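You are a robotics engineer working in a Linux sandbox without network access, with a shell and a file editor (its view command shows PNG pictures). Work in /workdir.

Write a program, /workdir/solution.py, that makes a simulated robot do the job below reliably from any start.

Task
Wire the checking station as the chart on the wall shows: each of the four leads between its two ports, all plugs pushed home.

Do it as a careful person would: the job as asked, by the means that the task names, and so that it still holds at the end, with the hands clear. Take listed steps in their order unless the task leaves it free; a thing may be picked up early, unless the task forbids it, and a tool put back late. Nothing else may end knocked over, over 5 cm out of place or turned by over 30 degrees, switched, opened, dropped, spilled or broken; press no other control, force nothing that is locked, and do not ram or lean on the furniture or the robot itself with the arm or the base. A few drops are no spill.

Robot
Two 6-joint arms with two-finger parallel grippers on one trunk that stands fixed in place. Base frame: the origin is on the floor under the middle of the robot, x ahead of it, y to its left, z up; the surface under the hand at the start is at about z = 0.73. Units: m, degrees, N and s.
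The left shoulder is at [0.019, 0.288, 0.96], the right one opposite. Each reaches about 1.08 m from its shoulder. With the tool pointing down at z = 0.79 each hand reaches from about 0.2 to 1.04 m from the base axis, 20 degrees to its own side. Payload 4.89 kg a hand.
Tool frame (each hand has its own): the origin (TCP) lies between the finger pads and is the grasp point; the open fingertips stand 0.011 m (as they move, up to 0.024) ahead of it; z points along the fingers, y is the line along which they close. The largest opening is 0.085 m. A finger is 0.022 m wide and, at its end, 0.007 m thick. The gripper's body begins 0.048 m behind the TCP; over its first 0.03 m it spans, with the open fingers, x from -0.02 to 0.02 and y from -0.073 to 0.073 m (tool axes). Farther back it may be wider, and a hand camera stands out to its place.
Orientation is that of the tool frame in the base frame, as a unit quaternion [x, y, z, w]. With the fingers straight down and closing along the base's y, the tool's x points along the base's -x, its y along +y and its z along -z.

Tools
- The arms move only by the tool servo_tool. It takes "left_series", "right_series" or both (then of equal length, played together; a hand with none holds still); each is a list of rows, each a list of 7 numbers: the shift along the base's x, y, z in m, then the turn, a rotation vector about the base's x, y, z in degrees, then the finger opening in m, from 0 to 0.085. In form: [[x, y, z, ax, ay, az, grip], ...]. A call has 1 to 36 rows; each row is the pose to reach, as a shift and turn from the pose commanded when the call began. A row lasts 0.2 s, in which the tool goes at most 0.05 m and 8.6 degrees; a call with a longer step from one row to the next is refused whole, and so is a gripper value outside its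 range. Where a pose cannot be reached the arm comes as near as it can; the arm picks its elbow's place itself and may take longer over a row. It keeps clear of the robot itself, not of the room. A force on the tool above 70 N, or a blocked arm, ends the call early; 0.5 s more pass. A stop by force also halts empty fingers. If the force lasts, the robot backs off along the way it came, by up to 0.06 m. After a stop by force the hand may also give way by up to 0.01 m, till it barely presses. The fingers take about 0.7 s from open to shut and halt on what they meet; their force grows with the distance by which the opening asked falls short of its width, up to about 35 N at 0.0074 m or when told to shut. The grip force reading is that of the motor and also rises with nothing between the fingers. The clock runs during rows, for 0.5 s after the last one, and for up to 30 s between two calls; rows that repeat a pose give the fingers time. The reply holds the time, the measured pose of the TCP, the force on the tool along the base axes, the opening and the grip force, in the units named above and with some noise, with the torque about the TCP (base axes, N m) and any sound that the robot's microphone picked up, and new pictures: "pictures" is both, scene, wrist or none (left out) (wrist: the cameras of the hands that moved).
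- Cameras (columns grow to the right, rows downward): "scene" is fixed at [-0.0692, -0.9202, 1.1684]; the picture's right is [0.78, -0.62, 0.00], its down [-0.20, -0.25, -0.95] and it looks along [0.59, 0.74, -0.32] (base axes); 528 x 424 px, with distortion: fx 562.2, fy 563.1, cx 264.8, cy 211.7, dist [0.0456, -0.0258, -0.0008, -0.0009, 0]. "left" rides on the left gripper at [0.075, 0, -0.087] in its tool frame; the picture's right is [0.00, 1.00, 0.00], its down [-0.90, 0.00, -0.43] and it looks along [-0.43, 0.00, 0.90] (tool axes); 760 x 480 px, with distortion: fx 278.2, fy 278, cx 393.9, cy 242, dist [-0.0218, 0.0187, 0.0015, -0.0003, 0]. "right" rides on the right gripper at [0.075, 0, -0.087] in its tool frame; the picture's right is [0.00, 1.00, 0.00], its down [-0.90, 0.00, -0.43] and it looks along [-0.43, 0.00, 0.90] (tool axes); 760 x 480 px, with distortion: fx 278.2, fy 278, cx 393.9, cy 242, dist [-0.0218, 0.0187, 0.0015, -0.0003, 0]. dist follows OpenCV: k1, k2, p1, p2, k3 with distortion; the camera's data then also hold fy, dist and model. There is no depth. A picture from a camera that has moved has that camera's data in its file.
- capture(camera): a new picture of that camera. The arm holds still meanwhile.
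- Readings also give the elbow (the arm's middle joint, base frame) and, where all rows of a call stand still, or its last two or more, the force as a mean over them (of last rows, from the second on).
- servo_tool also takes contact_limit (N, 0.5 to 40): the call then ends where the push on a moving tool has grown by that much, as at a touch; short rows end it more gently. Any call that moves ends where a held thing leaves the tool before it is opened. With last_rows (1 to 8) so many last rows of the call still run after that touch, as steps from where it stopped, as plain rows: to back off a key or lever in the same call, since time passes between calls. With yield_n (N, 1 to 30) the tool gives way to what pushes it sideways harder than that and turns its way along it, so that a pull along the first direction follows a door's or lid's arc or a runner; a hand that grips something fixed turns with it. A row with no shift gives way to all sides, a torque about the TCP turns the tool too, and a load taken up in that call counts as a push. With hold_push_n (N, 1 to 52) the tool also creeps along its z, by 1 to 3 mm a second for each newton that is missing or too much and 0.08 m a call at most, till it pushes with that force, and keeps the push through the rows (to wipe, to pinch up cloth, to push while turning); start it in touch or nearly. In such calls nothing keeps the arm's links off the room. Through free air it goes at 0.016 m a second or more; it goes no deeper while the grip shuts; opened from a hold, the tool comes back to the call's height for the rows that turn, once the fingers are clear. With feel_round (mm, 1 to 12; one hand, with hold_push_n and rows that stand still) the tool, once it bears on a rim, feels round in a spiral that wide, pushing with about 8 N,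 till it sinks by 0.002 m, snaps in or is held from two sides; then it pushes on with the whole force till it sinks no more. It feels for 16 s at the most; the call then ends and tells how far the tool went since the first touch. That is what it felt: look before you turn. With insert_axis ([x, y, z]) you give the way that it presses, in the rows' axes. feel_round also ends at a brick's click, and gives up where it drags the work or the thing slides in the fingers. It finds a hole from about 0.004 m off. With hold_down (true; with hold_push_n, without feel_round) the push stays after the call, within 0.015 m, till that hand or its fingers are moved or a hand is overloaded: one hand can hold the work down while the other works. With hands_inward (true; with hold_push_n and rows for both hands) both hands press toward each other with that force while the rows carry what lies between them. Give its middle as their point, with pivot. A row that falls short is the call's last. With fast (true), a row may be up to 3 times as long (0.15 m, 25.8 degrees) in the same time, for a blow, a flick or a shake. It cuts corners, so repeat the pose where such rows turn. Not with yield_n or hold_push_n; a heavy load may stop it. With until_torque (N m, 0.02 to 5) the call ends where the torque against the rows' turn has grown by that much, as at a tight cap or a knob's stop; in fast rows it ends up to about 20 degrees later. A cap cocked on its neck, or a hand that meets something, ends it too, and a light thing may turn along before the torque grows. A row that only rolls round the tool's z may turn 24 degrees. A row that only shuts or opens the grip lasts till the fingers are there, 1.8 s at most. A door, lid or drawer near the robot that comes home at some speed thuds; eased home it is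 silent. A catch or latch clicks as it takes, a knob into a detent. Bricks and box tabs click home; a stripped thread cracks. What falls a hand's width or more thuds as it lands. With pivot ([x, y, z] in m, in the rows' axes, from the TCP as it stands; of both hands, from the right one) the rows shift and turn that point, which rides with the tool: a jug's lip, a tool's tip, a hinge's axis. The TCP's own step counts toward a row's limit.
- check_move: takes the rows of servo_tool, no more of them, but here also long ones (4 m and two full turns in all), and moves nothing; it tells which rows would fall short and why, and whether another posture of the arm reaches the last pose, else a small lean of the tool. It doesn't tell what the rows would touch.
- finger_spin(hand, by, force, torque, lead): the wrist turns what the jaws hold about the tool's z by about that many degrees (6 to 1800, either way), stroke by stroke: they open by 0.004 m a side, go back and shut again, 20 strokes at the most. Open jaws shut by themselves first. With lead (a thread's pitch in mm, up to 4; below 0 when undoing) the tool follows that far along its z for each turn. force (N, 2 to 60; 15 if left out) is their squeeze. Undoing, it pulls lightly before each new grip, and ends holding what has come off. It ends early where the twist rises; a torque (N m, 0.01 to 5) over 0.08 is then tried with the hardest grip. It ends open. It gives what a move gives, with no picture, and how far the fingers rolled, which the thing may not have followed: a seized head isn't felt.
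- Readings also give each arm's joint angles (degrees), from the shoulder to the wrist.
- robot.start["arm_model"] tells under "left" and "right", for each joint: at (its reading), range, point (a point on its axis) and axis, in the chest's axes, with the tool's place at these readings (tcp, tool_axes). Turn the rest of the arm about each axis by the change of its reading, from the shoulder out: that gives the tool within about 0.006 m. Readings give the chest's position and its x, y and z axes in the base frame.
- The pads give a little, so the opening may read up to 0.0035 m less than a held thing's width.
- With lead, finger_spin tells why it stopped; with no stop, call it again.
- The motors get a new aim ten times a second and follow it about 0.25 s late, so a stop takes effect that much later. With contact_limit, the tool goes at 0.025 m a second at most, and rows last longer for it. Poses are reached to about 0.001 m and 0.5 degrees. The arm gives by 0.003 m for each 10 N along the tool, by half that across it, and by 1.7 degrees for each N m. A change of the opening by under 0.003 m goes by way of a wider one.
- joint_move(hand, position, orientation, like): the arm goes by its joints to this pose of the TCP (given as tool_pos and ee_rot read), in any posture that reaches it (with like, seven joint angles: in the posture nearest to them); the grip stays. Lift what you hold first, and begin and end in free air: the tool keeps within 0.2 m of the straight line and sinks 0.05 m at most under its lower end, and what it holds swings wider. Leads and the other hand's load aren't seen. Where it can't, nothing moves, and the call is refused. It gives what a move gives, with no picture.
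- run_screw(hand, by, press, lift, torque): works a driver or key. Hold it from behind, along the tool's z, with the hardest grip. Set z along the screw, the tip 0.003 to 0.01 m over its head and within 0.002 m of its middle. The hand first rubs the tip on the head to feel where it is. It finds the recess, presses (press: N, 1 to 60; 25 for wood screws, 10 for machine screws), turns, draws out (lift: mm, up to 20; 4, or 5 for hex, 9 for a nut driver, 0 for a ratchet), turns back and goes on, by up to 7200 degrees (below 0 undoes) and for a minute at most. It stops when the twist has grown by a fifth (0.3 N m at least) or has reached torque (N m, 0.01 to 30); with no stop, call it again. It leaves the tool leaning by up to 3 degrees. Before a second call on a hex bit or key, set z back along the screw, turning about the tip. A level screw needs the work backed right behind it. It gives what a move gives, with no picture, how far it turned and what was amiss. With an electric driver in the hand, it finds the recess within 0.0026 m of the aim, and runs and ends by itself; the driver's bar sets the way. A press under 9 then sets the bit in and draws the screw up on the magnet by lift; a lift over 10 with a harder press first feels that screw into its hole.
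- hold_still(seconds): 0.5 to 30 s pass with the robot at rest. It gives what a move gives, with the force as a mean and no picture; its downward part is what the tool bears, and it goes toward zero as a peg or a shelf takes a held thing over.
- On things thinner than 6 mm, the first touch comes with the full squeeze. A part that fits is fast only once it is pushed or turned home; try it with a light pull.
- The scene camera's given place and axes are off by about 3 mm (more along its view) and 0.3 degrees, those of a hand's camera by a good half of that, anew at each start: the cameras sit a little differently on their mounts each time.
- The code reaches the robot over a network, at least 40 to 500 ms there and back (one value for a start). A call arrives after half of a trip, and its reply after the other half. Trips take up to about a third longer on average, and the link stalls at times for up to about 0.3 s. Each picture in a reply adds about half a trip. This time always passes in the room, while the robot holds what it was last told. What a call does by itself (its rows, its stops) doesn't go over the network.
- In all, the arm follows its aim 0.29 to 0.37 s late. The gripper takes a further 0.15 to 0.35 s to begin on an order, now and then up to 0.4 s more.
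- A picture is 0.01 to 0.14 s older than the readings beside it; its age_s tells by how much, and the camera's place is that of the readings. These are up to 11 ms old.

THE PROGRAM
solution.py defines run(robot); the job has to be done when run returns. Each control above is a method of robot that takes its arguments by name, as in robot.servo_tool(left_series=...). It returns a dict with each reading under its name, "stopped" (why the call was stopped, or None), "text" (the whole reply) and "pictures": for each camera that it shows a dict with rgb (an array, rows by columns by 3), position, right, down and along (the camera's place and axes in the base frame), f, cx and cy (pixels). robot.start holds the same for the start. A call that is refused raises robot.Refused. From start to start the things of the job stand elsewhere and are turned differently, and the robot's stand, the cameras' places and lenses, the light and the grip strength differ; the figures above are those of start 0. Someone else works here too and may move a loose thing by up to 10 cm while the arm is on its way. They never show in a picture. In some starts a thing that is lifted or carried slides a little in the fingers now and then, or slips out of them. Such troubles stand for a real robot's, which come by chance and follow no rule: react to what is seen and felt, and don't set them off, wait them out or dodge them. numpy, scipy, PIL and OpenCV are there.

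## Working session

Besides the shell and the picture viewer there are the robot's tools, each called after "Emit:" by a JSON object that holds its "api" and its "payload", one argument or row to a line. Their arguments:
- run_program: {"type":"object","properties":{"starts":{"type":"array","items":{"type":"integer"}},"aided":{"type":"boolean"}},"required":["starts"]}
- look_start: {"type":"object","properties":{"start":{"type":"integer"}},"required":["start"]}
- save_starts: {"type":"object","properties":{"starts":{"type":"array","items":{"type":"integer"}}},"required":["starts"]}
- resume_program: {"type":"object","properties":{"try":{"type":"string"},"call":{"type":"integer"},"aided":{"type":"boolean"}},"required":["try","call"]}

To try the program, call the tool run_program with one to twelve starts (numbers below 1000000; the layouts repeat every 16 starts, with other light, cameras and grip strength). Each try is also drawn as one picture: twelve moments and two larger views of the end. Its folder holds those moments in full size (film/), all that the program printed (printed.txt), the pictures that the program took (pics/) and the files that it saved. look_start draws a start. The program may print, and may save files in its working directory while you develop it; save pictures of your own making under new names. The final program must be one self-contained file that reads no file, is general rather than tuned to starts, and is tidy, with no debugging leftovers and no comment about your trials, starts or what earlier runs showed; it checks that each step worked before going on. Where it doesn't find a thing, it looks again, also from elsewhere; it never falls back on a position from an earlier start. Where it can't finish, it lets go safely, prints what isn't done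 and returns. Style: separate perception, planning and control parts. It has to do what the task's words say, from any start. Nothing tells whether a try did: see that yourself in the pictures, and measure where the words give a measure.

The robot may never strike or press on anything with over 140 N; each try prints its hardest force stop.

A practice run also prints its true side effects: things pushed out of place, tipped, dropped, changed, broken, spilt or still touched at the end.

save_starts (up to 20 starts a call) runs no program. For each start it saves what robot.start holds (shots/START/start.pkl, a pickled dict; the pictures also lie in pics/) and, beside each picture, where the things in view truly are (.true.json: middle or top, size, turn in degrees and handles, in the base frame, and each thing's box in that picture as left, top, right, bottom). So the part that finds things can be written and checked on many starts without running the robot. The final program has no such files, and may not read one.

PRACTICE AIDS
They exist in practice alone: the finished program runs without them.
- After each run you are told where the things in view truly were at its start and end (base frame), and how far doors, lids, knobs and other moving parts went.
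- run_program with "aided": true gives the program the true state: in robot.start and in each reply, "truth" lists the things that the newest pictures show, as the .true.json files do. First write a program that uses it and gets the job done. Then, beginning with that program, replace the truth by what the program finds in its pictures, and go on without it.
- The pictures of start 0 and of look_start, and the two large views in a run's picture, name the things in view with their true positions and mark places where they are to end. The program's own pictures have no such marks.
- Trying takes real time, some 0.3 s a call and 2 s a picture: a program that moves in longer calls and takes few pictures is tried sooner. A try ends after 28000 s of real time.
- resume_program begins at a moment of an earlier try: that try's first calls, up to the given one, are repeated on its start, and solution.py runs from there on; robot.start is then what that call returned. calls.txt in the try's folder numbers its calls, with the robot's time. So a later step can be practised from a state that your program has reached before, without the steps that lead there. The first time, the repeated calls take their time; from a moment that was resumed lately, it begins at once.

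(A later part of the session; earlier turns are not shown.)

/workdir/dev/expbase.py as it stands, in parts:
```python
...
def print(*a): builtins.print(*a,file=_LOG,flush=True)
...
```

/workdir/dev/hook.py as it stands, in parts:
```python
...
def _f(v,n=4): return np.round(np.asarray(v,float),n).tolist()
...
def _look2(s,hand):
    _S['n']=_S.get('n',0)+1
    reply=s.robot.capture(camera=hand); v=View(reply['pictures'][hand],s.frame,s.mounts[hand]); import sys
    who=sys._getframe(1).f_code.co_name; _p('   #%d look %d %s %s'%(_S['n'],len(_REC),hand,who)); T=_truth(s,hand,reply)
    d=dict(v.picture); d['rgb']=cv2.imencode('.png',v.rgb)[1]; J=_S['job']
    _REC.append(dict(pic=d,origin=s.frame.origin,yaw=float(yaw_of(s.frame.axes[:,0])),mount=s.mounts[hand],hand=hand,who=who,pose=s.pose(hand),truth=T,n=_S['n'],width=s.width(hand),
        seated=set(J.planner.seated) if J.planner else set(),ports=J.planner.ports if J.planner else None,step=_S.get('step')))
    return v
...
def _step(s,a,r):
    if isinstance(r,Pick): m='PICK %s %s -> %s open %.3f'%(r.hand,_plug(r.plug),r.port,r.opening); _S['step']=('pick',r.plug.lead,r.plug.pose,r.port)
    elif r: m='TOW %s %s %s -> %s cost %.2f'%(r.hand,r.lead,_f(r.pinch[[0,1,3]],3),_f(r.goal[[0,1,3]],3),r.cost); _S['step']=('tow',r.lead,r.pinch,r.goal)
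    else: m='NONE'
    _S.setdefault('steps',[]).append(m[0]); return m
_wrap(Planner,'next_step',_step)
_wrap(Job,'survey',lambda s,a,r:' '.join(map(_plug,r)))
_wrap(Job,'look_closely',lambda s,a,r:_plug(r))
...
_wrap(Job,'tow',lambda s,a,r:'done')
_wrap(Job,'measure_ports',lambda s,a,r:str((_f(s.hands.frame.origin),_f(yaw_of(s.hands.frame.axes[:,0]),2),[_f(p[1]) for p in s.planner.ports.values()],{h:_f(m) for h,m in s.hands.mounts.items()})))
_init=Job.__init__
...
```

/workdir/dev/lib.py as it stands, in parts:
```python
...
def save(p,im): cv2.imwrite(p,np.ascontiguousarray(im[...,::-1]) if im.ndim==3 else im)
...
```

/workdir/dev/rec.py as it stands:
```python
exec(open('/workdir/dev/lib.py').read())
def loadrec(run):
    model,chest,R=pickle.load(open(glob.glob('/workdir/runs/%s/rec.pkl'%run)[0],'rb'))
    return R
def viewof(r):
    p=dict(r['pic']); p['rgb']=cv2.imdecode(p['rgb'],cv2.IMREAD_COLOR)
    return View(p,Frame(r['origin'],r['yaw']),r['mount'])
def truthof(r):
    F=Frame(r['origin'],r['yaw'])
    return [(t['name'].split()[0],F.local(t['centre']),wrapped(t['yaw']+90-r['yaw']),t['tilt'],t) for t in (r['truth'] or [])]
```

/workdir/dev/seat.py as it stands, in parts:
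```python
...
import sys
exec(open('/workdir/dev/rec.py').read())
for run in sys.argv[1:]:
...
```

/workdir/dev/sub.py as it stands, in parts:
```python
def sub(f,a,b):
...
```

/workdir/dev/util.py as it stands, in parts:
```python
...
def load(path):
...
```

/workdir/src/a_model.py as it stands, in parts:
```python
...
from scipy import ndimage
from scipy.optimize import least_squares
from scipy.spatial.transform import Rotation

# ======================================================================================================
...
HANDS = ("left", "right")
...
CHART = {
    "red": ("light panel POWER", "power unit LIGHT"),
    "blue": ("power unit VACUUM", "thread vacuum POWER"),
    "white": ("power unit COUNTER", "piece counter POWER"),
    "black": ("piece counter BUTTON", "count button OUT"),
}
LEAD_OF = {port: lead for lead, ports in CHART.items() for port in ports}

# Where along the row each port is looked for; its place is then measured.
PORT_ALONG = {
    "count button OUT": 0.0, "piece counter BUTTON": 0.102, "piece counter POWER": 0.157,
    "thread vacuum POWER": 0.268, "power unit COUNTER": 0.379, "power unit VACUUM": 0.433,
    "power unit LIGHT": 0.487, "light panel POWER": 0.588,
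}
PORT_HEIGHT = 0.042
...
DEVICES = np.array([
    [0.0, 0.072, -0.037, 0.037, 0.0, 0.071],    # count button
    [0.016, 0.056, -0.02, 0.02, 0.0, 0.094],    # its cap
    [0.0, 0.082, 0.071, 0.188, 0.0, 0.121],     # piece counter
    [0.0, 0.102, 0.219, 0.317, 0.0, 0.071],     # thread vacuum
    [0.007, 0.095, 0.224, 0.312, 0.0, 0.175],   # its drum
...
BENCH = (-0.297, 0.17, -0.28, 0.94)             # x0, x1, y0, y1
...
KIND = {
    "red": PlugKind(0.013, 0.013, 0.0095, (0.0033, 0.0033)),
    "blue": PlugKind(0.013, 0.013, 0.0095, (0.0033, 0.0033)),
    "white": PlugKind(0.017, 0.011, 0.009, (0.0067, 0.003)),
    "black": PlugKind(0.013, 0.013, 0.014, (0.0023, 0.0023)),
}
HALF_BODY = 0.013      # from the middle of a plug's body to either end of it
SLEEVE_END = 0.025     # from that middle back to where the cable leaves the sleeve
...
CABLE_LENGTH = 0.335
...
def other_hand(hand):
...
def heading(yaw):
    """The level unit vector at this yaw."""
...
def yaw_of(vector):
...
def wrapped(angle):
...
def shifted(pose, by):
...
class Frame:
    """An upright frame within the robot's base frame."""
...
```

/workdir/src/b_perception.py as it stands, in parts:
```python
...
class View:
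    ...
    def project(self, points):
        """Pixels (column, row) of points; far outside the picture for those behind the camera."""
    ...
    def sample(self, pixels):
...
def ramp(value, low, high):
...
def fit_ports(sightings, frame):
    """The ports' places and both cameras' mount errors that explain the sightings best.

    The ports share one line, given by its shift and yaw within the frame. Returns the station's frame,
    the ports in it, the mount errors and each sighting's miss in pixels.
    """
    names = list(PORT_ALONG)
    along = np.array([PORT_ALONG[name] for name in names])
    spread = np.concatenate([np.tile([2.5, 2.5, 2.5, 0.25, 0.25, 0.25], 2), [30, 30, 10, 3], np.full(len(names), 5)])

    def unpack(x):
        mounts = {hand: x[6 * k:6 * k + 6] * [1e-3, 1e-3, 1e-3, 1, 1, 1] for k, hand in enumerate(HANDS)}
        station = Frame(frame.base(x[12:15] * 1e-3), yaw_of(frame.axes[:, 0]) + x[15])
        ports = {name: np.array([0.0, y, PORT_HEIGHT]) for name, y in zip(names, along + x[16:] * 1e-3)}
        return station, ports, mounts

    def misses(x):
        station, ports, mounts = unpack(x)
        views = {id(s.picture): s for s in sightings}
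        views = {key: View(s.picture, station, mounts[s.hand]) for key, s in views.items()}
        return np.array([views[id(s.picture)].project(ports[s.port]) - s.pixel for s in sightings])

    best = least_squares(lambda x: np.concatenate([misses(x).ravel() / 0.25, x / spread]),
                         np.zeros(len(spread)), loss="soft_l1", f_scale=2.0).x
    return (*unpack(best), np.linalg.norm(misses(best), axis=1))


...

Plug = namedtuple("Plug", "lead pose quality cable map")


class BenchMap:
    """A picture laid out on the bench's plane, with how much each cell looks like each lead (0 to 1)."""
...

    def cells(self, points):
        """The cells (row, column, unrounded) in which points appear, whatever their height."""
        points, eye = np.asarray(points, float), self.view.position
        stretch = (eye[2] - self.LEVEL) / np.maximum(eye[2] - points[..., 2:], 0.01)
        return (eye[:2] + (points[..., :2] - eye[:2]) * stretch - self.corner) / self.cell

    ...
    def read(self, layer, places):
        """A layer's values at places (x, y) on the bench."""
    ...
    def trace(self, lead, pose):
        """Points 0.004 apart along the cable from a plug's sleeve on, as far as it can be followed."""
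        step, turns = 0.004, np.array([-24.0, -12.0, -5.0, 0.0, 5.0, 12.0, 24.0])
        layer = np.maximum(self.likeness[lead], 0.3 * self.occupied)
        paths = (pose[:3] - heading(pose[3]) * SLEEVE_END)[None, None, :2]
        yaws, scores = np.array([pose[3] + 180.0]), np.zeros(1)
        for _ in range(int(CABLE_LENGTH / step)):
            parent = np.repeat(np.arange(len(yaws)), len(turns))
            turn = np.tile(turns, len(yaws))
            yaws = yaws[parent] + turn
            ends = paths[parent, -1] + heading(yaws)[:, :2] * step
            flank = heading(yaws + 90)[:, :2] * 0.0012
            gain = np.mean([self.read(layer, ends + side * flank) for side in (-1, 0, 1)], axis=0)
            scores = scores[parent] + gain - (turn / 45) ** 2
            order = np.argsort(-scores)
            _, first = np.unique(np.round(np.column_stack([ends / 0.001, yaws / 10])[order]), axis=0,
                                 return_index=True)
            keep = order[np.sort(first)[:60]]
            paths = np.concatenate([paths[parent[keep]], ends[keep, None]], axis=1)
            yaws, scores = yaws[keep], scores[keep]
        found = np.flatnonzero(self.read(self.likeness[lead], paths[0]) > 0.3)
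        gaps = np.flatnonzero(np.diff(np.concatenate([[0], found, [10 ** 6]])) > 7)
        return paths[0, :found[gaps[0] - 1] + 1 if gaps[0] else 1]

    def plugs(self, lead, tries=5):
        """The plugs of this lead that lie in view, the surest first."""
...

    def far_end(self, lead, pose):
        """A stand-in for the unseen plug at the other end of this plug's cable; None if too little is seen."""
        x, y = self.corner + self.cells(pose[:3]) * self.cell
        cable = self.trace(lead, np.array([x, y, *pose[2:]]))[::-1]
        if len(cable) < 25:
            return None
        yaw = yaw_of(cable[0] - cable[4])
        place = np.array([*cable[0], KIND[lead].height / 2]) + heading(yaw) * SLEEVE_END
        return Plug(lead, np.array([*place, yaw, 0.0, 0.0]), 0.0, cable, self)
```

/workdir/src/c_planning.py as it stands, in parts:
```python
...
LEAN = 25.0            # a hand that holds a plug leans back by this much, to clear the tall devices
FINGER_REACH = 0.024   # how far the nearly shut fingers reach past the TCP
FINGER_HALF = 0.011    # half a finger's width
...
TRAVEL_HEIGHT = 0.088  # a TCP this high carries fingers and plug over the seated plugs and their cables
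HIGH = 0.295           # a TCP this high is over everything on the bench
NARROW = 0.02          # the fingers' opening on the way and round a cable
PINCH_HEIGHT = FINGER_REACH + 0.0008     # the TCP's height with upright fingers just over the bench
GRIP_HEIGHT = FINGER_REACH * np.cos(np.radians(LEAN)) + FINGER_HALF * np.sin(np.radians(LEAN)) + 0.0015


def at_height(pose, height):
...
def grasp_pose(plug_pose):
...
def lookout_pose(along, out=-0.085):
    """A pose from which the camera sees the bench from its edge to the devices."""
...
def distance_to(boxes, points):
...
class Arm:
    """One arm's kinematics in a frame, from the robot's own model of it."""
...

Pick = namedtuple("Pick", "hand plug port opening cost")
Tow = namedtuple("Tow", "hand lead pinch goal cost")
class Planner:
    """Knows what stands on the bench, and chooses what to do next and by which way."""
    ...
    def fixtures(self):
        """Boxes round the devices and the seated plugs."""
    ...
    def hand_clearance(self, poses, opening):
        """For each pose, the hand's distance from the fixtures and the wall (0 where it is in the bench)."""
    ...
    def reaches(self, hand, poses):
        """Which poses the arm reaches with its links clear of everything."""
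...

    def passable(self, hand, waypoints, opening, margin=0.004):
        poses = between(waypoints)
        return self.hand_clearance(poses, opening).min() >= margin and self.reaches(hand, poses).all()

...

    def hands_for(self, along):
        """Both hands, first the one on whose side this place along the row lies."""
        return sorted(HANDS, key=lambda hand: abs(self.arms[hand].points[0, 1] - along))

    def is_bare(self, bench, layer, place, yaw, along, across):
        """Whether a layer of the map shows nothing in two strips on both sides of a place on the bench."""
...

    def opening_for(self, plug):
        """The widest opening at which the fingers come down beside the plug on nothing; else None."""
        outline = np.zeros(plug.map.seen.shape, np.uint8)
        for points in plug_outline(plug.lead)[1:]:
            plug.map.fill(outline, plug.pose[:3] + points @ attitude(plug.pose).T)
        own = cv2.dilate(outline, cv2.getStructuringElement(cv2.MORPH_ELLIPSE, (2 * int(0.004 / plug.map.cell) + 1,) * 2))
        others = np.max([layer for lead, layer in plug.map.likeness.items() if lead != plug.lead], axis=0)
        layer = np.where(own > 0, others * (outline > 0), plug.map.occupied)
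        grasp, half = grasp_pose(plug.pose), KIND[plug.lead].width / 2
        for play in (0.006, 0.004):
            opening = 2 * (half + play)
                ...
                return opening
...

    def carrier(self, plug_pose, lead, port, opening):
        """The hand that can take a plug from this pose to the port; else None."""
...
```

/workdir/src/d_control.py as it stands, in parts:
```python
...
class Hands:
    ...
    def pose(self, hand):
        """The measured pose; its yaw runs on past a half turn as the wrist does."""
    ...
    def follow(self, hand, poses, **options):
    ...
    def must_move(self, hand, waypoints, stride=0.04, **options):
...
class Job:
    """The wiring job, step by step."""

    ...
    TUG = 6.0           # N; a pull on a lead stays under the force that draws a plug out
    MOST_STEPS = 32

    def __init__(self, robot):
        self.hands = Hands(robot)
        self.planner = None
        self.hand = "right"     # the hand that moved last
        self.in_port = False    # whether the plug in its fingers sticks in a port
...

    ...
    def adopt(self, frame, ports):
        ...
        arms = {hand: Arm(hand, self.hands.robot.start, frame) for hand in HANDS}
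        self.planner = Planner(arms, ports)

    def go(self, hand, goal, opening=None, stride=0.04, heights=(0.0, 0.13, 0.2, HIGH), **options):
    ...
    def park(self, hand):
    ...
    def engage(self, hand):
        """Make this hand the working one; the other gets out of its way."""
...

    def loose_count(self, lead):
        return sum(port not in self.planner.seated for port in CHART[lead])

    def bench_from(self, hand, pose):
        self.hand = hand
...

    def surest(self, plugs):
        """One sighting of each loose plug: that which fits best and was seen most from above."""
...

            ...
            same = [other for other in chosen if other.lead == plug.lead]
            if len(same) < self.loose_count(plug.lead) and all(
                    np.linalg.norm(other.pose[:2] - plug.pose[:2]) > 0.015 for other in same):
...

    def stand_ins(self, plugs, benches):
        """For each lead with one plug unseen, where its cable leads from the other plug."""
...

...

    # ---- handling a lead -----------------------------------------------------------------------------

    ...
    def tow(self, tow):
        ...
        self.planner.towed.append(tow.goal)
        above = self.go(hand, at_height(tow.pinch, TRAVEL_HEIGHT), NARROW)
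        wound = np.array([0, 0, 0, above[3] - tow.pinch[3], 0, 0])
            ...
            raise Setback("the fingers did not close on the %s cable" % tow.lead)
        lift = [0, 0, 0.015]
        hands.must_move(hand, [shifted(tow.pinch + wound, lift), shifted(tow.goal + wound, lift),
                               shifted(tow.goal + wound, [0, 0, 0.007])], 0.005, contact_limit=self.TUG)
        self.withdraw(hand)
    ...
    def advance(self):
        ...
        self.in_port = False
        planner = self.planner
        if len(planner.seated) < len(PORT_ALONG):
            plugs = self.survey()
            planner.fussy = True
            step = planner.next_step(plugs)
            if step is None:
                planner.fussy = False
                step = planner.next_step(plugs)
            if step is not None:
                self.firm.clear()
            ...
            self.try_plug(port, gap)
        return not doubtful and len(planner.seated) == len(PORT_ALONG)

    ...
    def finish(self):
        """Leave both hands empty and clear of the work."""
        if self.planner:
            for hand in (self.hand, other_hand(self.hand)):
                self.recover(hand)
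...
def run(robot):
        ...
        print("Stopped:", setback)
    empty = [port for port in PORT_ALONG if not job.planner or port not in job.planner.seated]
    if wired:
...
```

```bash
cd /workdir && python3 dev/pics.py 011_start7 1 2 250,130,540,400 22 && cp /tmp/a.png /tmp/1.png; python3 dev/pics.py 011_start11 2 2 250,130,540,400 19 44 && python3 -c "
import cv2,numpy as np
cv2.imwrite('/tmp/a.png',np.hstack([cv2.imread('/tmp/1.png'),cv2.imread('/tmp/a.png')]))"; grep -i 'force stop\|hardest' -r runs/011_start7/printed.txt; sed -n 91,92p runs/011_start7/calls.txt | cut -c1-300
```

```text
91 258.8 s servo_tool
92 262.3 s servo_tool
```

View /tmp/a.png

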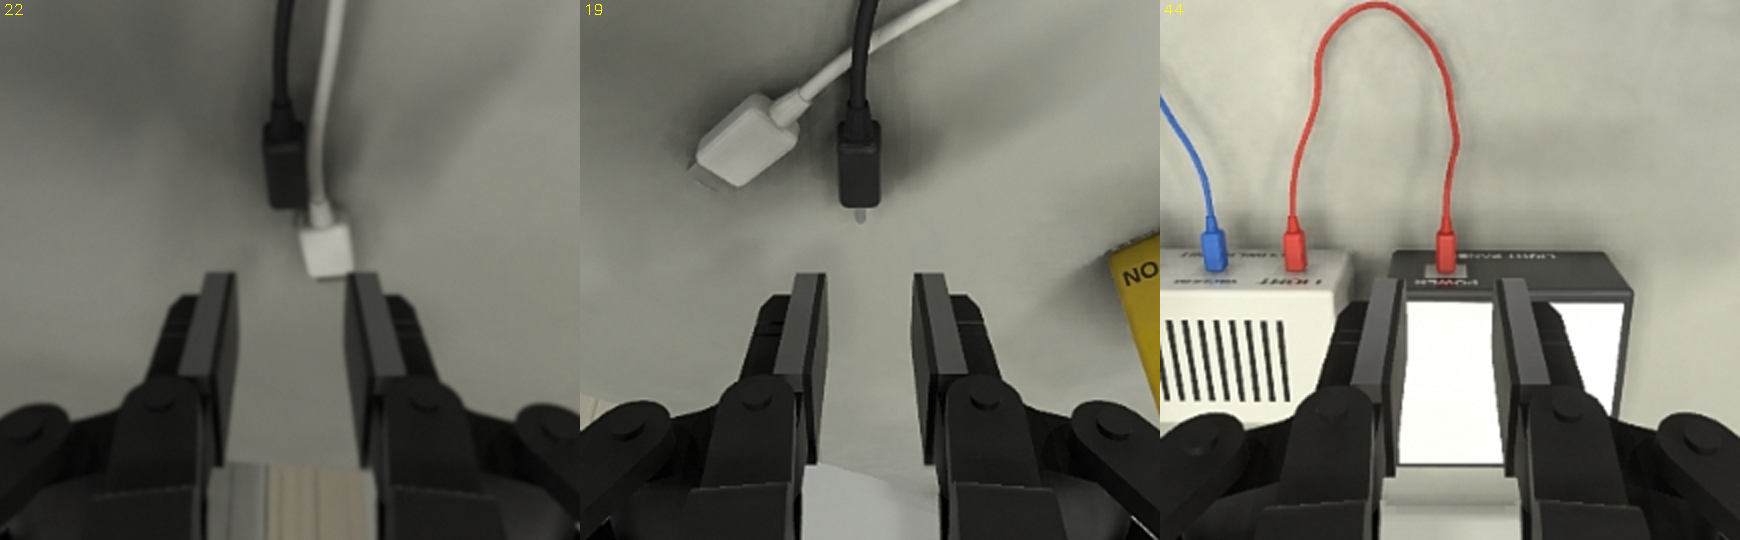

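```bash
cd /workdir && cat dev/lib.py dev/exp.sh dev/expbase.py dev/sub.py; cat > /tmp/t1.py <<'EOF'
exec(open('/workdir/dev/rec.py').read())
import time
def planner_of(run,r):
    model,chest,R=pickle.load(open('/workdir/runs/%s/rec.pkl'%run,'rb'))
    st=dict(chest,arm_model=model); F=Frame(r['origin'],r['yaw'])
    P=Planner({h:Arm(h,st,F) for h in HANDS},r['ports']); P.seated=set(r['seated']); return P
R=loadrec('011_start10'); 
r=[r for r in R if r['who']=='bench_from' and r['hand']=='right'][0]; P=planner_of('011_start10',r)
B=BenchMap(viewof(r),P.fixtures()); p=B.plugs('black')[0]; c=p.cable
for k in range(4,len(c)-4,3):
    yaw=yaw_of(c[k+3]-c[k-3]); s=''
    for off,lean,op in ((0,0,.02),(-35,0,.032),(35,0,.032),(0,12,.02),(-35,12,.032),(35,12,.032),(-35,20,.032),(35,20,.032)):
        h=FINGER_REACH*np.cos(np.radians(lean))+FINGER_HALF*np.sin(np.radians(lean))+.0008
        s+=' %3.0f'%(1e3*P.hand_clearance(np.array([[*c[k],h,yaw+off+t,lean,0] for t in (0,180)]),op).max())
    print(k,np.round(c[k],3),'%4.0f'%yaw,s)
# true spacing
import collections
D=collections.defaultdict(list)
for d in sorted(glob.glob('/workdir/runs/011_*')):
    R=loadrec(d.split('/')[-1]); r=[r for r in R if r['who']=='inspect'][0]
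    ys={}
    for rr in R:
        for pn in rr['seated']:
            T=[t for t in truthof(rr) if t[0]==LEAD_OF[pn]]
            if T and pn not in ys:
                t=min(T,key=lambda t:np.linalg.norm(t[1]-rr['ports'][pn]))
                if np.linalg.norm(t[1]-rr['ports'][pn])<.02: ys[pn]=t[4]['centre'][1]
    print(d[-9:],[round((ys[p]-ys['thread vacuum POWER'])*1e3) if p in ys else None for p in PORT_ALONG], [round((r['ports'][p][1]-r['ports']['thread vacuum POWER'][1])*1e3,1) for p in PORT_ALONG].__str__().replace('np.float64','').replace('(','').replace(')',''))
EOF
python3 /tmp/t1.py
```

```text
import glob,pickle,json,time
exec(''.join(open(f).read() for f in sorted(glob.glob('/workdir/src/*.py'))))
def save(p,im): cv2.imwrite(p,np.ascontiguousarray(im[...,::-1]) if im.ndim==3 else im)
def paint(m,plugs=(),extra=()):
    L=m.likeness; im=np.zeros(m.seen.shape+(3,),np.float32)+np.where(m.seen,90,40)[...,None]
    for k,c in (('white',(255,255,255)),('black',(0,0,0)),('red',(255,0,0)),('blue',(0,90,255))):
        im=im*(1-L[k][...,None])+L[k][...,None]*np.array(c)
    im=np.ascontiguousarray(im.astype(np.uint8))
    px=lambda P:np.round(((np.asarray(P)[...,:2]-m.corner)/m.cell)[...,::-1]).astype(np.int32)
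    for p in plugs:
        h=cv2.convexHull(np.round(m.cells(p.pose[:3]+plug_outline(p.lead)[1]@attitude(p.pose).T)[:,::-1]).astype(np.int32))
        cv2.polylines(im,[h],True,(0,255,0),1); cv2.polylines(im,[px([p.pose[:3],p.pose[:3]+heading(p.pose[3])*.03])],False,(255,255,0),1)
        for q in px(p.cable)[::2]: cv2.circle(im,tuple(int(v) for v in q),1,(0,255,0),-1)
    for e in extra: cv2.polylines(im,[px(e)],False,(255,0,255),2)
    return im
#!/bin/bash
# dev/exp.sh file : solution.py = src + experiment
cd /workdir; cat src/*.py dev/expbase.py $1 > solution.py; python3 -m py_compile solution.py

def _f(v,n=4): return np.round(np.asarray(v,float),n).tolist()
def setup(robot,origin,yaw=0.0,grip={}):
    H=Hands(robot); H.frame=Frame(origin,yaw); H.grip.update(grip); return H
def show(H,hand,tag=''):
    p=H.pose(hand); R=H.reading
    print(tag,_f(p[:3]*1e3,1),_f(p[3:],1),'F',_f(H.force(hand),1),'w%.1f'%(H.width(hand)*1e3),R.get('heard') or '',(R['stopped'] or '')[20:70],[l[-28:] for l in R['text'].split('\n') if 'went since' in l] or '')
def truth(H,hand,tag='T'):
    reply=H.robot.capture(camera=hand); pose=H.pose(hand)
    T=[t for t in reply.get('truth',[]) if 'plug' in t['name']]
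    if not T: print('no truth'); return
    t=min(T,key=lambda t:np.linalg.norm(H.frame.local(t['centre'])-pose[:3]))
    print(tag,t['name'][:5],_f(H.frame.local(t['centre'])*1e3,1),t['yaw']+90,t['tilt'])
_LOG=open('log.txt','w')
import builtins, traceback
def print(*a): builtins.print(*a,file=_LOG,flush=True)
def start0(robot):
    J=Job(robot); H=J.hands
    J.adopt(Frame((0.5554,-0.4286,0.7296),0.08),{p:np.array([0,y,PORT_HEIGHT]) for p,y in zip(PORT_ALONG,[0.0001, 0.1014, 0.1571, 0.2687, 0.3793, 0.4331, 0.4868, 0.5874])})
    H.mounts={'left': np.array([-0.0011, 0.0002, -0.0025, 0.1507, 0.1978, 0.0556]), 'right': np.array([-0.0025, 0.0021, -0.0035, 0.0555, 0.0848, -0.0613])}
    return J,H
def fake(lead,x,y,yaw): return Plug(lead,np.array([x,y,KIND[lead].height/2,yaw,0,0]),1,np.zeros((5,2)),None)
def sub(f,a,b):
    s=open(f).read(); assert s.count(a)==1,(f,a,s.count(a)); open(f,'w').write(s.replace(a,b))
A,B,C,D=['/workdir/src/'+n for n in ('a_model.py','b_perception.py','c_planning.py','d_control.py')]
H='/workdir/dev/hook.py'
4 [-0.009 -0.049]   90    0   0   0   0   0   0   0   0
7 [-0.009 -0.037]   88    0   0   0   0   0   0   0   0
10 [-0.008 -0.025]   86    0   0   0   0   0   0   0   0
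13 [-0.008 -0.013]   90    0   0   0   0   0   0   0   0
16 [-0.008 -0.001]   95    0   0   0   0   0   0   0   0
19 [-0.01   0.011]  104    0   0   0   0   0   0   0   0
22 [-0.014  0.022]  116    0   0   0   0   0   0   0   0
25 [-0.02   0.032]  131    0   0   0   0   0   0   0   0
28 [-0.029  0.04 ]  138    0   0   2   0   0  11   0  11
31 [-0.038  0.048]  134    0   0   5   0   0  13   0  12
34 [-0.046  0.057]  128    0   0   8   0   0   9   0  14
37 [-0.053  0.067]  118    0   0   5   0   0  10   0  19
40 [-0.057  0.078]   98    0   2   0   0   8   5  11  11
43 [-0.056  0.09 ]   81    0   1   0   0  13   0  18   0
46 [-0.053  0.102]   70    0   0   0   0   8   0  19   0
49 [-0.048  0.112]   62    0   0   0   0   2   0  14   0
52 [-0.042  0.123]   62    0   0   0   0   0   0   8   0
55 [-0.037  0.133]   66    0   0   0   0   0   0   3   0
58 [-0.032  0.144]   70    0   0   0   0   0   0   0   0
61 [-0.029  0.156]   80    0   0   0   0   0   0   0   0
64 [-0.028  0.168]   93    0   0   0   0   0   0   0   0
67 [-0.03  0.18]  105    0   0   0   0   0   0   0   0
70 [-0.034  0.191]  108    0   0   0   0   0   0   0   0
73 [-0.037  0.202]  105    0   0   0   0   0   0   0   0
76 [-0.04   0.214]  103    0   0   0   0   0   0   0   0
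79 [-0.043  0.226]  100    0   0   0   0   0   0   0   0
11_start1 [-270, -168, -112, 0, 111, 165, 219, 320] [-269.8, -167.8, -111.8, 0.0, 110.9, 165.0, 219.0, 320.1]
1_start10 [None, None, -112, 0, 111, 165, 219, 320] [-268.0, -167.1, -111.6, 0.0, 111.0, 165.0, 219.2, 320.4]
1_start11 [-270, -167, -112, 0, 111, 165, 219, 320] [-270.4, -168.3, -112.2, 0.0, 110.6, 164.4, 218.2, 318.6]
1_start12 [-270, -168, -112, 0, 111, 165, 219, 320] [-270.6, -168.5, -112.3, 0.0, 110.2, 164.1, 218.0, 319.2]
1_start13 [-270, -168, -112, 0, 111, 165, 219, 320] [-268.8, -167.2, -111.5, 0.0, 111.9, 166.4, 221.0, 323.1]
1_start14 [-270, -168, -112, 0, 111, 165, 219, 320] [-269.8, -168.1, -112.3, 0.0, 111.5, 165.8, 220.0, 321.6]
1_start15 [-270, -168, -112, 0, 111, 165, 219, 320] [-268.0, -166.9, -111.4, 0.0, 111.0, 165.0, 218.9, 319.6]
1_start16 [-270, -168, -111, 0, 111, 165, 219, 320] [-269.8, -167.9, -112.0, 0.0, 110.7, 164.6, 218.3, 319.0]
11_start5 [-270, -168, -112, 0, 111, 165, 219, 320] [-270.6, -168.4, -112.4, 0.0, 110.6, 164.5, 218.2, 318.8]
11_start7 [-270, -168, -112, 0, 111, 165, 219, 320] [-269.3, -167.5, -111.7, 0.0, 110.6, 164.3, 218.1, 318.7]
11_start8 [-270, -168, -112, 0, 111, 165, 219, 320] [-269.3, -167.7, -111.8, 0.0, 111.2, 165.5, 219.7, 321.2]
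11_start9 [-270, -168, -112, 0, 111, 165, 219, 320] [-266.9, -166.3, -111.0, 0.0, 110.7, 164.6, 218.7, 319.7]
```

```bash
cd /workdir && cp -r src /tmp/src_v1 && python3 - <<'EOF'
exec(open('dev/sub.py').read())
sub(A,'from scipy.optimize import least_squares\n','from scipy.optimize import least_squares\nfrom scipy.spatial import cKDTree\n')
sub(A,'''# Where along the row each port is looked for; its place is then measured.
PORT_ALONG = {
    "count button OUT": 0.0, "piece counter BUTTON": 0.102, "piece counter POWER": 0.157,
    "thread vacuum POWER": 0.268, "power unit COUNTER": 0.379, "power unit VACUUM": 0.433,
    "power unit LIGHT": 0.487, "light panel POWER": 0.588,
}''','''# Where along the row each port is looked for; its place is then measured.
PORT_ALONG = {
    "count button OUT": 0.0, "piece counter BUTTON": 0.102, "piece counter POWER": 0.158,
    "thread vacuum POWER": 0.270, "power unit COUNTER": 0.381, "power unit VACUUM": 0.435,
    "power unit LIGHT": 0.489, "light panel POWER": 0.590,
}''')
sub(B,'''    spread = np.concatenate([np.tile([2.5, 2.5, 2.5, 0.25, 0.25, 0.25], 2), [30, 30, 10, 3], np.full(len(names), 5)])
''','''    spread = np.array([2.5, 2.5, 2.5, 0.25, 0.25, 0.25] * len(HANDS) + [30, 30, 10, 3] + [0.1] * len(names))
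''')
s=open(B).read()
i=s.index('    def far_end(')
s=s[:i]+'''    def follow(self, lead, pose):
        """The plug known to be at this pose, with its cable as this picture shows it."""
        x, y = self.corner + self.cells(pose[:3]) * self.cell
        return Plug(lead, pose, 1.0, self.trace(lead, np.array([x, y, *pose[2:]])), self)


def far_end(plug):
    """A stand-in for the unseen plug at the other end of this plug's cable; None if too little of that is seen."""
    cable = plug.cable[::-1]
    if len(cable) < 25:
        return None
    yaw = yaw_of(cable[0] - cable[4])
    place = np.array([*cable[0], KIND[plug.lead].height / 2]) + heading(yaw) * SLEEVE_END
    return Plug(plug.lead, np.array([*place, yaw, 0.0, 0.0]), 0.0, cable, plug.map)
'''
s=s.replace('''        """Points 0.004 apart along the cable from a plug's sleeve on, as far as it can be followed."""
        step, turns = 0.004, np.array([-24.0, -12.0, -5.0, 0.0, 5.0, 12.0, 24.0])''','''        """Points along the cable from a plug's sleeve on, as far as it can be followed."""
        turns = np.array([-24.0, -12.0, -5.0, 0.0, 5.0, 12.0, 24.0])''').replace('int(CABLE_LENGTH / step)','int(CABLE_LENGTH / TRACE_STEP)').replace('heading(yaws)[:, :2] * step','heading(yaws)[:, :2] * TRACE_STEP')
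s=s.replace('''Plug = namedtuple("Plug", "lead pose quality cable map")
''','''Plug = namedtuple("Plug", "lead pose quality cable map")
TRACE_STEP = 0.004      # between the points of a plug's cable
''')
open(B,'w').write(s)

s=open(C).read()
s=s.replace('''PINCH_HEIGHT = FINGER_REACH + 0.0008     # the TCP's height with upright fingers just over the bench
GRIP_HEIGHT = FINGER_REACH * np.cos(np.radians(LEAN)) + FINGER_HALF * np.sin(np.radians(LEAN)) + 0.0015

''','''
# Ways to pinch a cable, the surest first: the fingers' yaw against the cable, their lean and their opening.
PINCH_STYLES = ((0, 0, NARROW), (0, 12, NARROW), (35, 0, 0.032), (-35, 0, 0.032), (35, 12, 0.032), (-35, 12, 0.032))


def tip_depth(lean):
    """How far the lowest corner of the leaning fingers is below the TCP."""
    return FINGER_REACH * np.cos(np.radians(lean)) + FINGER_HALF * np.sin(np.radians(lean))


GRIP_HEIGHT = tip_depth(LEAN) + 0.0015

''')
i=s.index('Pick = namedtuple'); head=s[:i]; old=s[i:]
def meth(name):
    a=old.index('    def %s('%name); b=old.find('\n\n    ',a)
    return old[a:b]+'\n'
new='''class Workspace:
    """What stands on the bench, and the ways by which the hands get round it."""

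    def __init__(self, arms, ports):
        self.arms, self.ports = arms, ports
        self.seated = set()     # ports that hold their plugs

    def free_ports(self, lead):
        return [port for port in CHART[lead] if port not in self.seated]

'''+'\n'.join(meth(n) for n in ('fixtures','hand_clearance','reaches','passable','route','hands_for','carrier'))+'''
    def loop_of(self, lead):
        """Points all over the place that a lead takes up once both its plugs are in."""
        left, right = (self.ports[port][1] for port in CHART[lead])
        depth = HALF_BODY + SLEEVE_END + 0.87 * np.sqrt(CABLE_LENGTH ** 2 - (left - right) ** 2) / 2
        out, across = np.mgrid[0:1:30j, -1:1:31j]
        points = np.stack([-out * depth, (left + right + across * (left - right)) / 2], axis=-1)
        return points[out ** 3 + across ** 2 <= 1]


class Layout:
    """The leads as a survey found them."""

    def __init__(self, loose, seated):
        self.loose, self.seated = loose, seated
        self.courses = {}       # points along each lead, its plugs included
        for plug in loose + seated:
            body = plug.pose[:2] + np.linspace(-SLEEVE_END, 0.02, 12)[:, None] * heading(plug.pose[3])[:2]
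            self.courses[plug.lead] = np.vstack([self.courses.get(plug.lead, np.zeros((0, 2))), body, plug.cable])

    def loose_of(self, lead):
        """A lead's loose plugs from left to right."""
        return sorted((plug for plug in self.loose if plug.lead == lead), key=lambda plug: -plug.pose[1])

    def partner(self, plug):
        """The loose plug at the other end of this plug's cable, or None."""
        return next((other for other in self.loose_of(plug.lead) if other is not plug), None)

    def anchor(self, lead):
        """Where the lead's cable leaves a plug that is in its port, or None."""
        return next((plug.pose[:2] - [SLEEVE_END, 0.0] for plug in self.seated if plug.lead == lead), None)

    def besides(self, lead):
        """Points along all the other leads."""
        return np.vstack([np.zeros((0, 2)), *(course for other, course in self.courses.items() if other != lead)])

    def lies_outside(self, lead, other):
        """Whether the other lead runs between this one and the devices."""
        outer, inner = self.courses[lead], self.courses[other]
        shared = min(outer[:, 1].max(), inner[:, 1].max()) - max(outer[:, 1].min(), inner[:, 1].min())
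        return shared > 0.1 and inner[:, 0].mean() > outer[:, 0].mean()


def distance_from(obstacle, points):
    """Each point's distance from the nearest point of the obstacle, up to 0.1."""
    return np.minimum(cKDTree(obstacle).query(points, distance_upper_bound=0.1)[0], 0.1)


def trailed(plug_pose, lengths, goals):
    """Where a plug comes to lie when its cable, pinched this far from it, is drawn to each goal; how far it goes."""
    sleeve = plug_pose[:2] - heading(plug_pose[3])[:2] * SLEEVE_END
    lines = sleeve - goals
    drawn = np.maximum(np.linalg.norm(lines, axis=1) - 0.95 * lengths, 0.0)
    askew = np.radians(wrapped(plug_pose[3] - yaw_of(lines)))
    yaws = yaw_of(lines) + np.degrees(2 * np.arctan(np.tan(askew / 2) * np.exp(-drawn / 0.035)))
    poses = np.tile(plug_pose, (len(goals), 1))
    poses[:, :2] = sleeve + (heading(yaws) * SLEEVE_END - heading(yaw_of(lines)) * drawn[:, None])[:, :2]
    poses[:, 3] = wrapped(yaws)
    return poses, drawn


Pick = namedtuple("Pick", "hand plug port opening cost")
Pinch = namedtuple("Pinch", "length poses opening doubt")
Tow = namedtuple("Tow", "hand lead pinch goal opening")


class Planner:
    """Chooses the next step. The leads are done one by one, each after the others are out of its way."""

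    MOST_TIDYING = 3    # tows of one lead that only serve to keep the leads apart

    def __init__(self, space):
        self.space = space
        self.layout = None
        self.missed = []        # poses of plugs at which a grip failed
        self.towed = []         # poses to which cables were drawn
        self.tidied = []        # the lead of each tow that made room
        self.fussy = True       # whether the fingers must have bare bench to come down on

    # ---- taking a plug to its port -------------------------------------------------------------------

'''+meth('is_bare')+'\n'+meth('opening_for').replace('self.hand_clearance','self.space.hand_clearance').replace('''        own = cv2.dilate(outline, cv2.getStructuringElement(cv2.MORPH_ELLIPSE, (2 * int(0.004 / plug.map.cell) + 1,) * 2))
        others = np.max([layer for lead, layer in plug.map.likeness.items() if lead != plug.lead], axis=0)
        layer = np.where(own > 0, others * (outline > 0), plug.map.occupied)
''','''        own = ndimage.distance_transform_edt(outline == 0) * plug.map.cell < 0.0045
        layer = np.where(own, plug.map.others(plug.lead) * (outline > 0), plug.map.occupied)
''')+'''
    def ports_for(self, lead):
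        """The lead's loose plugs, each with its port: the left plug goes to the left port."""
        plugs, ports = self.layout.loose_of(lead), self.space.free_ports(lead)
        if len(plugs) < len(ports) and plugs[0].pose[1] < plugs[0].cable[-1][1]:
            ports = ports[1:]
        return list(zip(plugs, ports))

    def pick(self, plug, port):
        """How to plug this plug in, with a cost for how much that disturbs the lead's other plug; else None."""
        misses = sum(np.linalg.norm(old[:2] - plug.pose[:2]) < 0.012 for old in self.missed)
        on_bench = plug.quality > 0 and plug.pose[0] > BENCH[0]
        opening = on_bench and (misses < 2 or not self.fussy) and self.opening_for(plug)
        hand = opening and self.space.carrier(plug.pose, plug.lead, port, opening)
        if not hand:
            return None
        cost, partner = 0.3 * misses, self.layout.partner(plug)
        if partner:
            stretch = np.linalg.norm(partner.pose[:2] - self.space.ports[port][:2]) - 0.32
            cost += max(3.0 * stretch, -stretch * (1.0 + 3.0 * ramp(BENCH[0] - partner.pose[0], -0.1, -0.04)))
        return Pick(hand, plug, port, opening, cost)

    # ---- drawing a cable along the bench -------------------------------------------------------------

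    def pinches(self, plug, longest):
        """Up to ten places on a plug's cable, no farther from it than this, where the fingers can pinch it."""
        cable, bench, others = plug.cable, plug.map, plug.map.others(plug.lead)
        found = []
        for k in range(4, min(len(cable) - 4, int(longest / TRACE_STEP)), 2):
            yaw = yaw_of(cable[k + 3] - cable[k - 3])
            bend = wrapped(yaw_of(cable[k + 3] - cable[k]) - yaw_of(cable[k] - cable[k - 3]))
            if not (abs(bend) < 35 and self.is_bare(bench, bench.occupied, cable[k], yaw, (-0.014, 0.014), (0.008, 0.02))
                    and self.is_bare(bench, others, cable[k], yaw, (-0.014, 0.014), (0.0, 0.008))):
                continue
            for rank, (askew, lean, opening) in enumerate(PINCH_STYLES):
                poses = np.array([[*cable[k], tip_depth(lean) + 0.0008, hand_yaw, lean, 0.0] for hand_yaw in
                                  sorted(wrapped(yaw + askew + np.array([0.0, 180.0])), key=abs)])
                poses = poses[self.space.hand_clearance(poses, opening) > 0.0045]
                if len(poses):
                    found.append(Pinch(k * TRACE_STEP, poses, opening, 0.06 * rank))
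                    break
        return [found[k] for k in np.unique(np.linspace(0, len(found) - 1, min(len(found), 10)).astype(int))]

    def awkwardness(self, lead, poses):
        """For each pose that a plug might come to, how far it would be from lying handy (0 is best)."""
        grasps = np.array([grasp_pose(pose) for pose in poses])
        reached = np.any([self.space.reaches(hand, grasps) for hand in HANDS], axis=0)
        tips = poses[:, :3] + heading(poses[:, 3]) * 0.03
        return (1.0 - ramp(self.space.hand_clearance(grasps, 0.025), 0.0, 0.03)
                + 0.5 - 0.5 * ramp(distance_to(DEVICES, tips), 0.0, 0.05)
                + 0.7 - 0.7 * ramp(distance_from(self.layout.besides(lead), poses[:, :2]), 0.015, 0.045)
                + 2.0 * ramp(BENCH[0] - poses[:, 0], -0.07, -0.02) + 1.0 * ~reached)

    def crowding(self, lead, courses, keep_out):
        """For each course that a lead might take, how much it gets in the way of other leads and a place to keep."""
        near = 1.0 - ramp(distance_from(self.layout.besides(lead), courses), 0.008, 0.035)
        inside = 1.0 - ramp(distance_from(keep_out, courses), 0.008, 0.04)
        return near.max(axis=-1) + 2.0 * inside.max(axis=-1) + 4.0 * (near + inside).mean(axis=-1)

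    def tow(self, plug, keep_out=None):
        """How to draw a lead by its cable: clear of a place, or else till this plug lies handy. None if it cannot be."""
        lead, anchor, partner = plug.lead, self.layout.anchor(plug.lead), self.layout.partner(plug)
        pinches = self.pinches(plug, CABLE_LENGTH - (0.0 if anchor is None else 0.14))
        options = [(pinch, pinch.poses[0, :2] + heading(way)[:2] * distance, distance) for pinch in pinches
                   for way in np.arange(0.0, 360.0, 22.5) for distance in (0.04, 0.07, 0.1, 0.13, 0.16, 0.2, 0.24)]
        options = [(pinch, goal, distance) for pinch, goal, distance in options
                   if BENCH[0] + 0.02 < goal[0] < -0.06 and BENCH[2] + 0.08 < goal[1] < BENCH[3] - 0.08]
        if not options:
            return None
        lengths, goals = np.array([pinch.length for pinch, _, _ in options]), np.array([o[1] for o in options])
        costs = np.array([2.0 * distance + pinch.doubt for pinch, _, distance in options])
        costs += [0.5 * sum(np.linalg.norm(old[:2] - goal) < 0.03 for old in self.towed) for goal in goals]
        poses, drawn = trailed(plug.pose, lengths, goals)
        ends = np.tile(plug.cable[-1] if anchor is None else anchor, (len(goals), 1))
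        slack = CABLE_LENGTH - lengths - np.linalg.norm(goals - ends, axis=1)
        if anchor is not None:      # the cable must not come taut, yet too slack it springs back
            costs += np.where(slack > 0.04, 4.0 * np.maximum(slack - 0.065, 0.0), np.inf)
        elif partner:
            partner_poses = trailed(partner.pose, CABLE_LENGTH - lengths, goals)[0]
            ends = partner_poses[:, :2]
            costs += 0.7 * self.awkwardness(lead, partner_poses)
        courses = np.concatenate([np.linspace(goals, end, 24, axis=1) for end in (poses[:, :2], ends)], axis=1)
        place = np.zeros((0, 2)) if keep_out is None else keep_out
        crowding = self.crowding(lead, courses, place)
        if keep_out is None:
            costs += np.where(drawn > 0.025, lengths, np.inf)
        else:
            costs += np.where(crowding < self.crowding(lead, self.layout.courses[lead], place) - 0.5, 0.0, np.inf)
        costs += crowding + self.awkwardness(lead, poses)
        for k in np.argsort(costs)[:min(60, np.isfinite(costs).sum())]:
            tow = self.feasible_tow(plug, options[k][0], goals[k], poses[k])
            if tow:
                return tow
        return None

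    def feasible_tow(self, plug, pinch, goal, plug_pose):
        """The hand and poses for a tow, or None. A pinch near the plug turns so that the cable points to it."""
        k = round(pinch.length / TRACE_STEP)
        turn = wrapped(yaw_of(plug_pose[:2] - goal) - yaw_of(plug.cable[k - 3] - plug.cable[k + 3]))
        for hand in self.space.hands_for(goal[1]):
            for start in pinch.poses:
                end = np.array([*goal, *start[2:]])
                end[3] += turn * (1.0 - ramp(pinch.length, 0.05, 0.11))
                waypoints = [at_height(start, TRAVEL_HEIGHT), start, shifted(start, TOW_LIFT), shifted(end, TOW_LIFT),
                             end, at_height(end, TRAVEL_HEIGHT)]
                if self.space.passable(hand, waypoints, pinch.opening):
                    return Tow(hand, plug.lead, start, end, pinch.opening)
        return None

    # ---- the order of the work -----------------------------------------------------------------------

    def in_the_way(self, lead):
        """The loose leads that this one would come to cover or that cross it, the outermost first."""
        layout, loop = self.layout, self.space.loop_of(lead)
        place = loop if layout.anchor(lead) is not None else np.vstack([loop, layout.courses[lead]])
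        others = [other for other in CHART if other != lead and layout.loose_of(other)
                  and distance_from(place, layout.courses[other]).min() < 0.01]
        return sorted(others, key=lambda other: layout.courses[other][:, 0].mean())

    def bother(self, lead):
        """Least for a lead that is begun, then for one that has few others in its way and lies near the devices."""
        if self.layout.anchor(lead) is not None:
            return -1.0
        tows = sum(1 + 3 * self.layout.lies_outside(lead, other) for other in self.in_the_way(lead))
        return tows - self.layout.courses[lead][:, 0].mean()

    def make_room(self, lead):
        """A tow that gets another lead out of this one's way, or this one out from under the others; else None."""
        layout = self.layout
        chores = [(other, self.space.loop_of(lead)) for other in self.in_the_way(lead)]
        if layout.anchor(lead) is None and distance_from(layout.besides(lead), layout.courses[lead]).min() < 0.005:
            chores.append((lead, np.zeros((0, 2))))
        for other, keep_out in chores:
            plug = max(layout.loose_of(other), key=lambda end: (len(end.cable), end.quality))
            tow = self.tidied.count(other) < self.MOST_TIDYING and self.tow(plug, keep_out)
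            if tow:
                self.tidied.append(other)
                return tow
        return None

    def work_on(self, lead):
        """A Pick of one of the lead's plugs, or a Tow. A plug too near the devices is drawn out first."""
        pairs = self.ports_for(lead)
        picks = [self.pick(plug, port) for plug, port in pairs]
        awkward = sorted((plug for (plug, _), pick in zip(pairs, picks) if not pick), key=lambda plug: -plug.pose[0])
        if any(picks):
            awkward = [plug for plug in awkward
                       if self.space.hand_clearance(grasp_pose(plug.pose)[None], 0.021)[0] <= 0.004]
        for plug in awkward:
            tow = self.tow(plug)
            if tow:
                return tow
        return min(filter(None, picks), key=lambda pick: pick.cost, default=None)

    def next_step(self, layout):
        """A Pick or a Tow, or None. Only if nothing else is left, the fingers may come down close to other things."""
        self.layout = layout
        leads = sorted((lead for lead in CHART if layout.loose_of(lead)), key=self.bother)
        for fussy in (True, False):
            self.fussy = fussy
            for lead in leads:
                step = (fussy and self.make_room(lead)) or self.work_on(lead)
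                if step:
                    return step
        return None
'''
head=head.replace('''NARROW = 0.02          # the fingers' opening on the way and round a cable
''','''NARROW = 0.02          # the fingers' opening on the way and round a cable
TOW_LIFT = np.array([0.0, 0.0, 0.015])
''')
open(C,'w').write(head+new)
sub(B,'''    def cells(self, points):''','''    def others(self, lead):
        """How much each cell looks like any lead but this one."""
        return np.max([layer for other, layer in self.likeness.items() if other != lead], axis=0)

    def cells(self, points):''')

s=open(D).read()
import re
for n in ('route','arms','hand_clearance','reaches','ports','seated','fixtures','hands_for'):
    s=re.sub(r'self\.planner\.%s\b'%n,'self.space.'+n,s)
s=s.replace('job.planner.seated','job.space.seated').replace('not job.planner','not job.space').replace('        if self.planner:\n','        if self.space:\n')
open(D,'w').write(s)
sub(D,'        self.planner = None\n','        self.space = self.planner = None\n')
sub(D,'        self.planner = Planner(arms, ports)\n','        self.space = Workspace(arms, ports)\n        self.planner = Planner(self.space)\n')
sub(D,'MOST_STEPS = 32','MOST_STEPS = 45')
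sub(D,'''    def loose_count(self, lead):
        return sum(port not in self.space.seated for port in CHART[lead])

''','')
sub(D,'len(same) < self.loose_count(plug.lead)','len(same) < len(self.space.free_ports(plug.lead))')
s=open(D).read()
a=s.index('    def stand_ins('); b=s.index('    # ---- handling a lead')
s=s[:a]+'''    def layout_of(self, loose, benches):
        """The loose plugs, the seated ones, and for a plug that is unseen a stand-in where its cable leads."""
        def followed(lead, pose):
            return max((bench.follow(lead, pose) for bench in benches), key=lambda plug: len(plug.cable))

        seated = [followed(LEAD_OF[port], np.array([-HALF_BODY, *self.space.ports[port][1:], 0.0, 0.0, 0.0]))
                  for port in PORT_ALONG if port in self.space.seated]
        known = [[plug for plug in loose + seated if plug.lead == lead] for lead in CHART]
        stand_ins = [far_end(followed(plugs[0].lead, plugs[0].pose)) for plugs in known if len(plugs) == 1]
        return Layout(loose + list(filter(None, stand_ins)), seated)

    def survey(self):
        """Find the leads from above, from more places if some plugs are missing."""
        leads = [lead for lead in CHART if self.space.free_ports(lead)]
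        order = self.hand, other_hand(self.hand)
        benches = [self.bench_from(hand, lookout_pose(self.LOOKOUTS[hand])) for hand in order]
        plugs = [plug for bench in benches for lead in leads for plug in bench.plugs(lead)]
        for along, out in ((0.345, -0.03), (0.78, 0.04), (-0.08, 0.04)):
            if len(self.surest(plugs)) == len(PORT_ALONG) - len(self.space.seated):
                break
            hand = self.engage(self.space.hands_for(along)[0])
            benches.append(self.bench_from(hand, lookout_pose(along, out)))
            plugs += [plug for lead in leads for plug in benches[-1].plugs(lead)]
            self.park(hand)
        return self.layout_of(self.surest(plugs), benches)

'''+s[b:]
open(D,'w').write(s)
sub(D,'at_height(tow.pinch, TRAVEL_HEIGHT), NARROW)','at_height(tow.pinch, TRAVEL_HEIGHT), tow.opening)')
sub(D,'''        lift = [0, 0, 0.015]
        hands.must_move(hand, [shifted(tow.pinch + wound, lift), shifted(tow.goal + wound, lift),
''','''        hands.must_move(hand, [shifted(tow.pinch + wound, TOW_LIFT), shifted(tow.goal + wound, TOW_LIFT),
''')
sub(D,'''        planner = self.planner
        if len(planner.seated) < len(PORT_ALONG):
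            plugs = self.survey()
            planner.fussy = True
            step = planner.next_step(plugs)
            if step is None:
                planner.fussy = False
                step = planner.next_step(plugs)
''','''        if len(self.space.seated) < len(PORT_ALONG):
            step = self.planner.next_step(self.survey())
''')
sub(D,'len(planner.seated) == len(PORT_ALONG)','len(self.space.seated) == len(PORT_ALONG)')
s=open(H).read()
s=s.replace('set(J.planner.seated)','set(J.space.seated)').replace('J.planner.ports','J.space.ports').replace('s.planner.ports','s.space.ports')
s=s.replace("m='TOW %s %s %s -> %s cost %.2f'%(r.hand,r.lead,_f(r.pinch[[0,1,3]],3),_f(r.goal[[0,1,3]],3),r.cost)","m=('T' if len(s.tidied)==_S.get('td',0) else 'tidy')+' %s %s %s -> %s'%(r.hand,r.lead,_f(r.pinch[[0,1,3,4]],3),_f(r.goal[[0,1,3]],3)); _S['td']=len(s.tidied)")
s=s.replace("    _S.setdefault('steps',[]).append(m[0]); return m","    _S.setdefault('steps',[]).append(m[0]+('' if s.fussy else '?')); return m+('' if s.fussy else ' NOT FUSSY')")
s=s.replace("' '.join(map(_plug,r))","' '.join(map(_plug,r.loose))")
open(H,'w').write(s)
EOF
cat >> dev/rec.py <<'EOF'
def space_of(run,r):
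    model,chest,R=pickle.load(open('/workdir/runs/%s/rec.pkl'%run,'rb'))
    st=dict(chest,arm_model=model); F=Frame(r['origin'],r['yaw'])
    P=Workspace({h:Arm(h,st,F) for h in HANDS},r['ports']); P.seated=set(r['seated']); return P
def surveys(R):
    groups=[]
    for i in [i for i,r in enumerate(R) if r['who']=='bench_from']:
        if groups and groups[-1][-1]==i-1 and R[i]['step'] is R[i-1]['step']: groups[-1].append(i)
        else: groups.append([i])
    return groups
def layout_at(run,R,G):
    J=Job.__new__(Job); J.space=space_of(run,R[G[0]]); benches=[BenchMap(viewof(R[i]),J.space.fixtures()) for i in G]
    plugs=[p for b in benches for lead in CHART if J.space.free_ports(lead) for p in b.plugs(lead)]
    return J.space,J.layout_of(J.surest(plugs),benches)
EOF
cat > dev/plan.py <<'EOF'
# dev/plan.py cols run:survey ... : what the present planner would do
import sys
from multiprocessing import Pool
exec(open('/workdir/dev/rec.py').read())
def one(a):
    run,g=a.split(':'); R=loadrec(run); G=surveys(R)[int(g)]; space,L=layout_at(run,R,G); P=Planner(space); t=time.time(); st=P.next_step(L); t=time.time()-t
    c=.0021; x,y=np.meshgrid(np.arange(.06,-.33,-c),np.arange(.88,-.22,-c),indexing='ij'); im=np.zeros(x.shape+(3,),np.uint8)
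    for i in G[:2]:
        v=viewof(R[i]); raw=v.sample(v.project(np.stack([x,y,x*0+.003],-1))).clip(0,255).astype(np.uint8)
        m=(y>.345)==(R[i]['hand']=='left'); im[m]=raw[m]
    px=lambda p:(int((.88-p[1])/c),int((.06-p[0])/c))
    if isinstance(st,Tow):
        cv2.arrowedLine(im,px(st.pinch),px(st.goal),(255,0,255),1,tipLength=.1)
        p=max(L.loose_of(st.lead),key=lambda e:len(e.cable)); k=np.linalg.norm(p.cable-st.pinch[:2],axis=1).argmin()*TRACE_STEP
        for q,l in ((p,k),(L.partner(p),CABLE_LENGTH-k)):
            if q: cv2.line(im,px(st.goal),px(trailed(q.pose,np.array([l]),st.goal[None,:2])[0][0]),(0,255,255),1)
    elif st: cv2.circle(im,px(st.plug.pose),12,(0,255,0),1)
    cv2.putText(im,'%s %s %.1fs %s'%(a[4:],' '.join('%s%.1f'%(l[:3],P.bother(l)) for l in CHART if L.loose_of(l)),t,('tidy' if P.tidied else '')+('' if P.fussy else '?')+(' l%d o%d'%(st.pinch[4],st.opening*1e3) if isinstance(st,Tow) else '')),(3,im.shape[0]-4),0,.42,(255,255,0),1)
    return im
if __name__=='__main__':
    cols=int(sys.argv[1]); ims=Pool(4).map(one,sys.argv[2:])
    while len(ims)%cols: ims.append(ims[0]*0)
    save('/tmp/a.png',np.vstack([np.hstack(ims[k:k+cols]) for k in range(0,len(ims),cols)]))
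EOF
nproc; time python3 dev/plan.py 3 $(cd runs; ls -d 011_* | sed 's/$/:0/') 011_start10:6 011_start12:9 011_start11:9
```

```text
2
real	1m44.310s
user	1m36.174s
sys	1m41.032s
```

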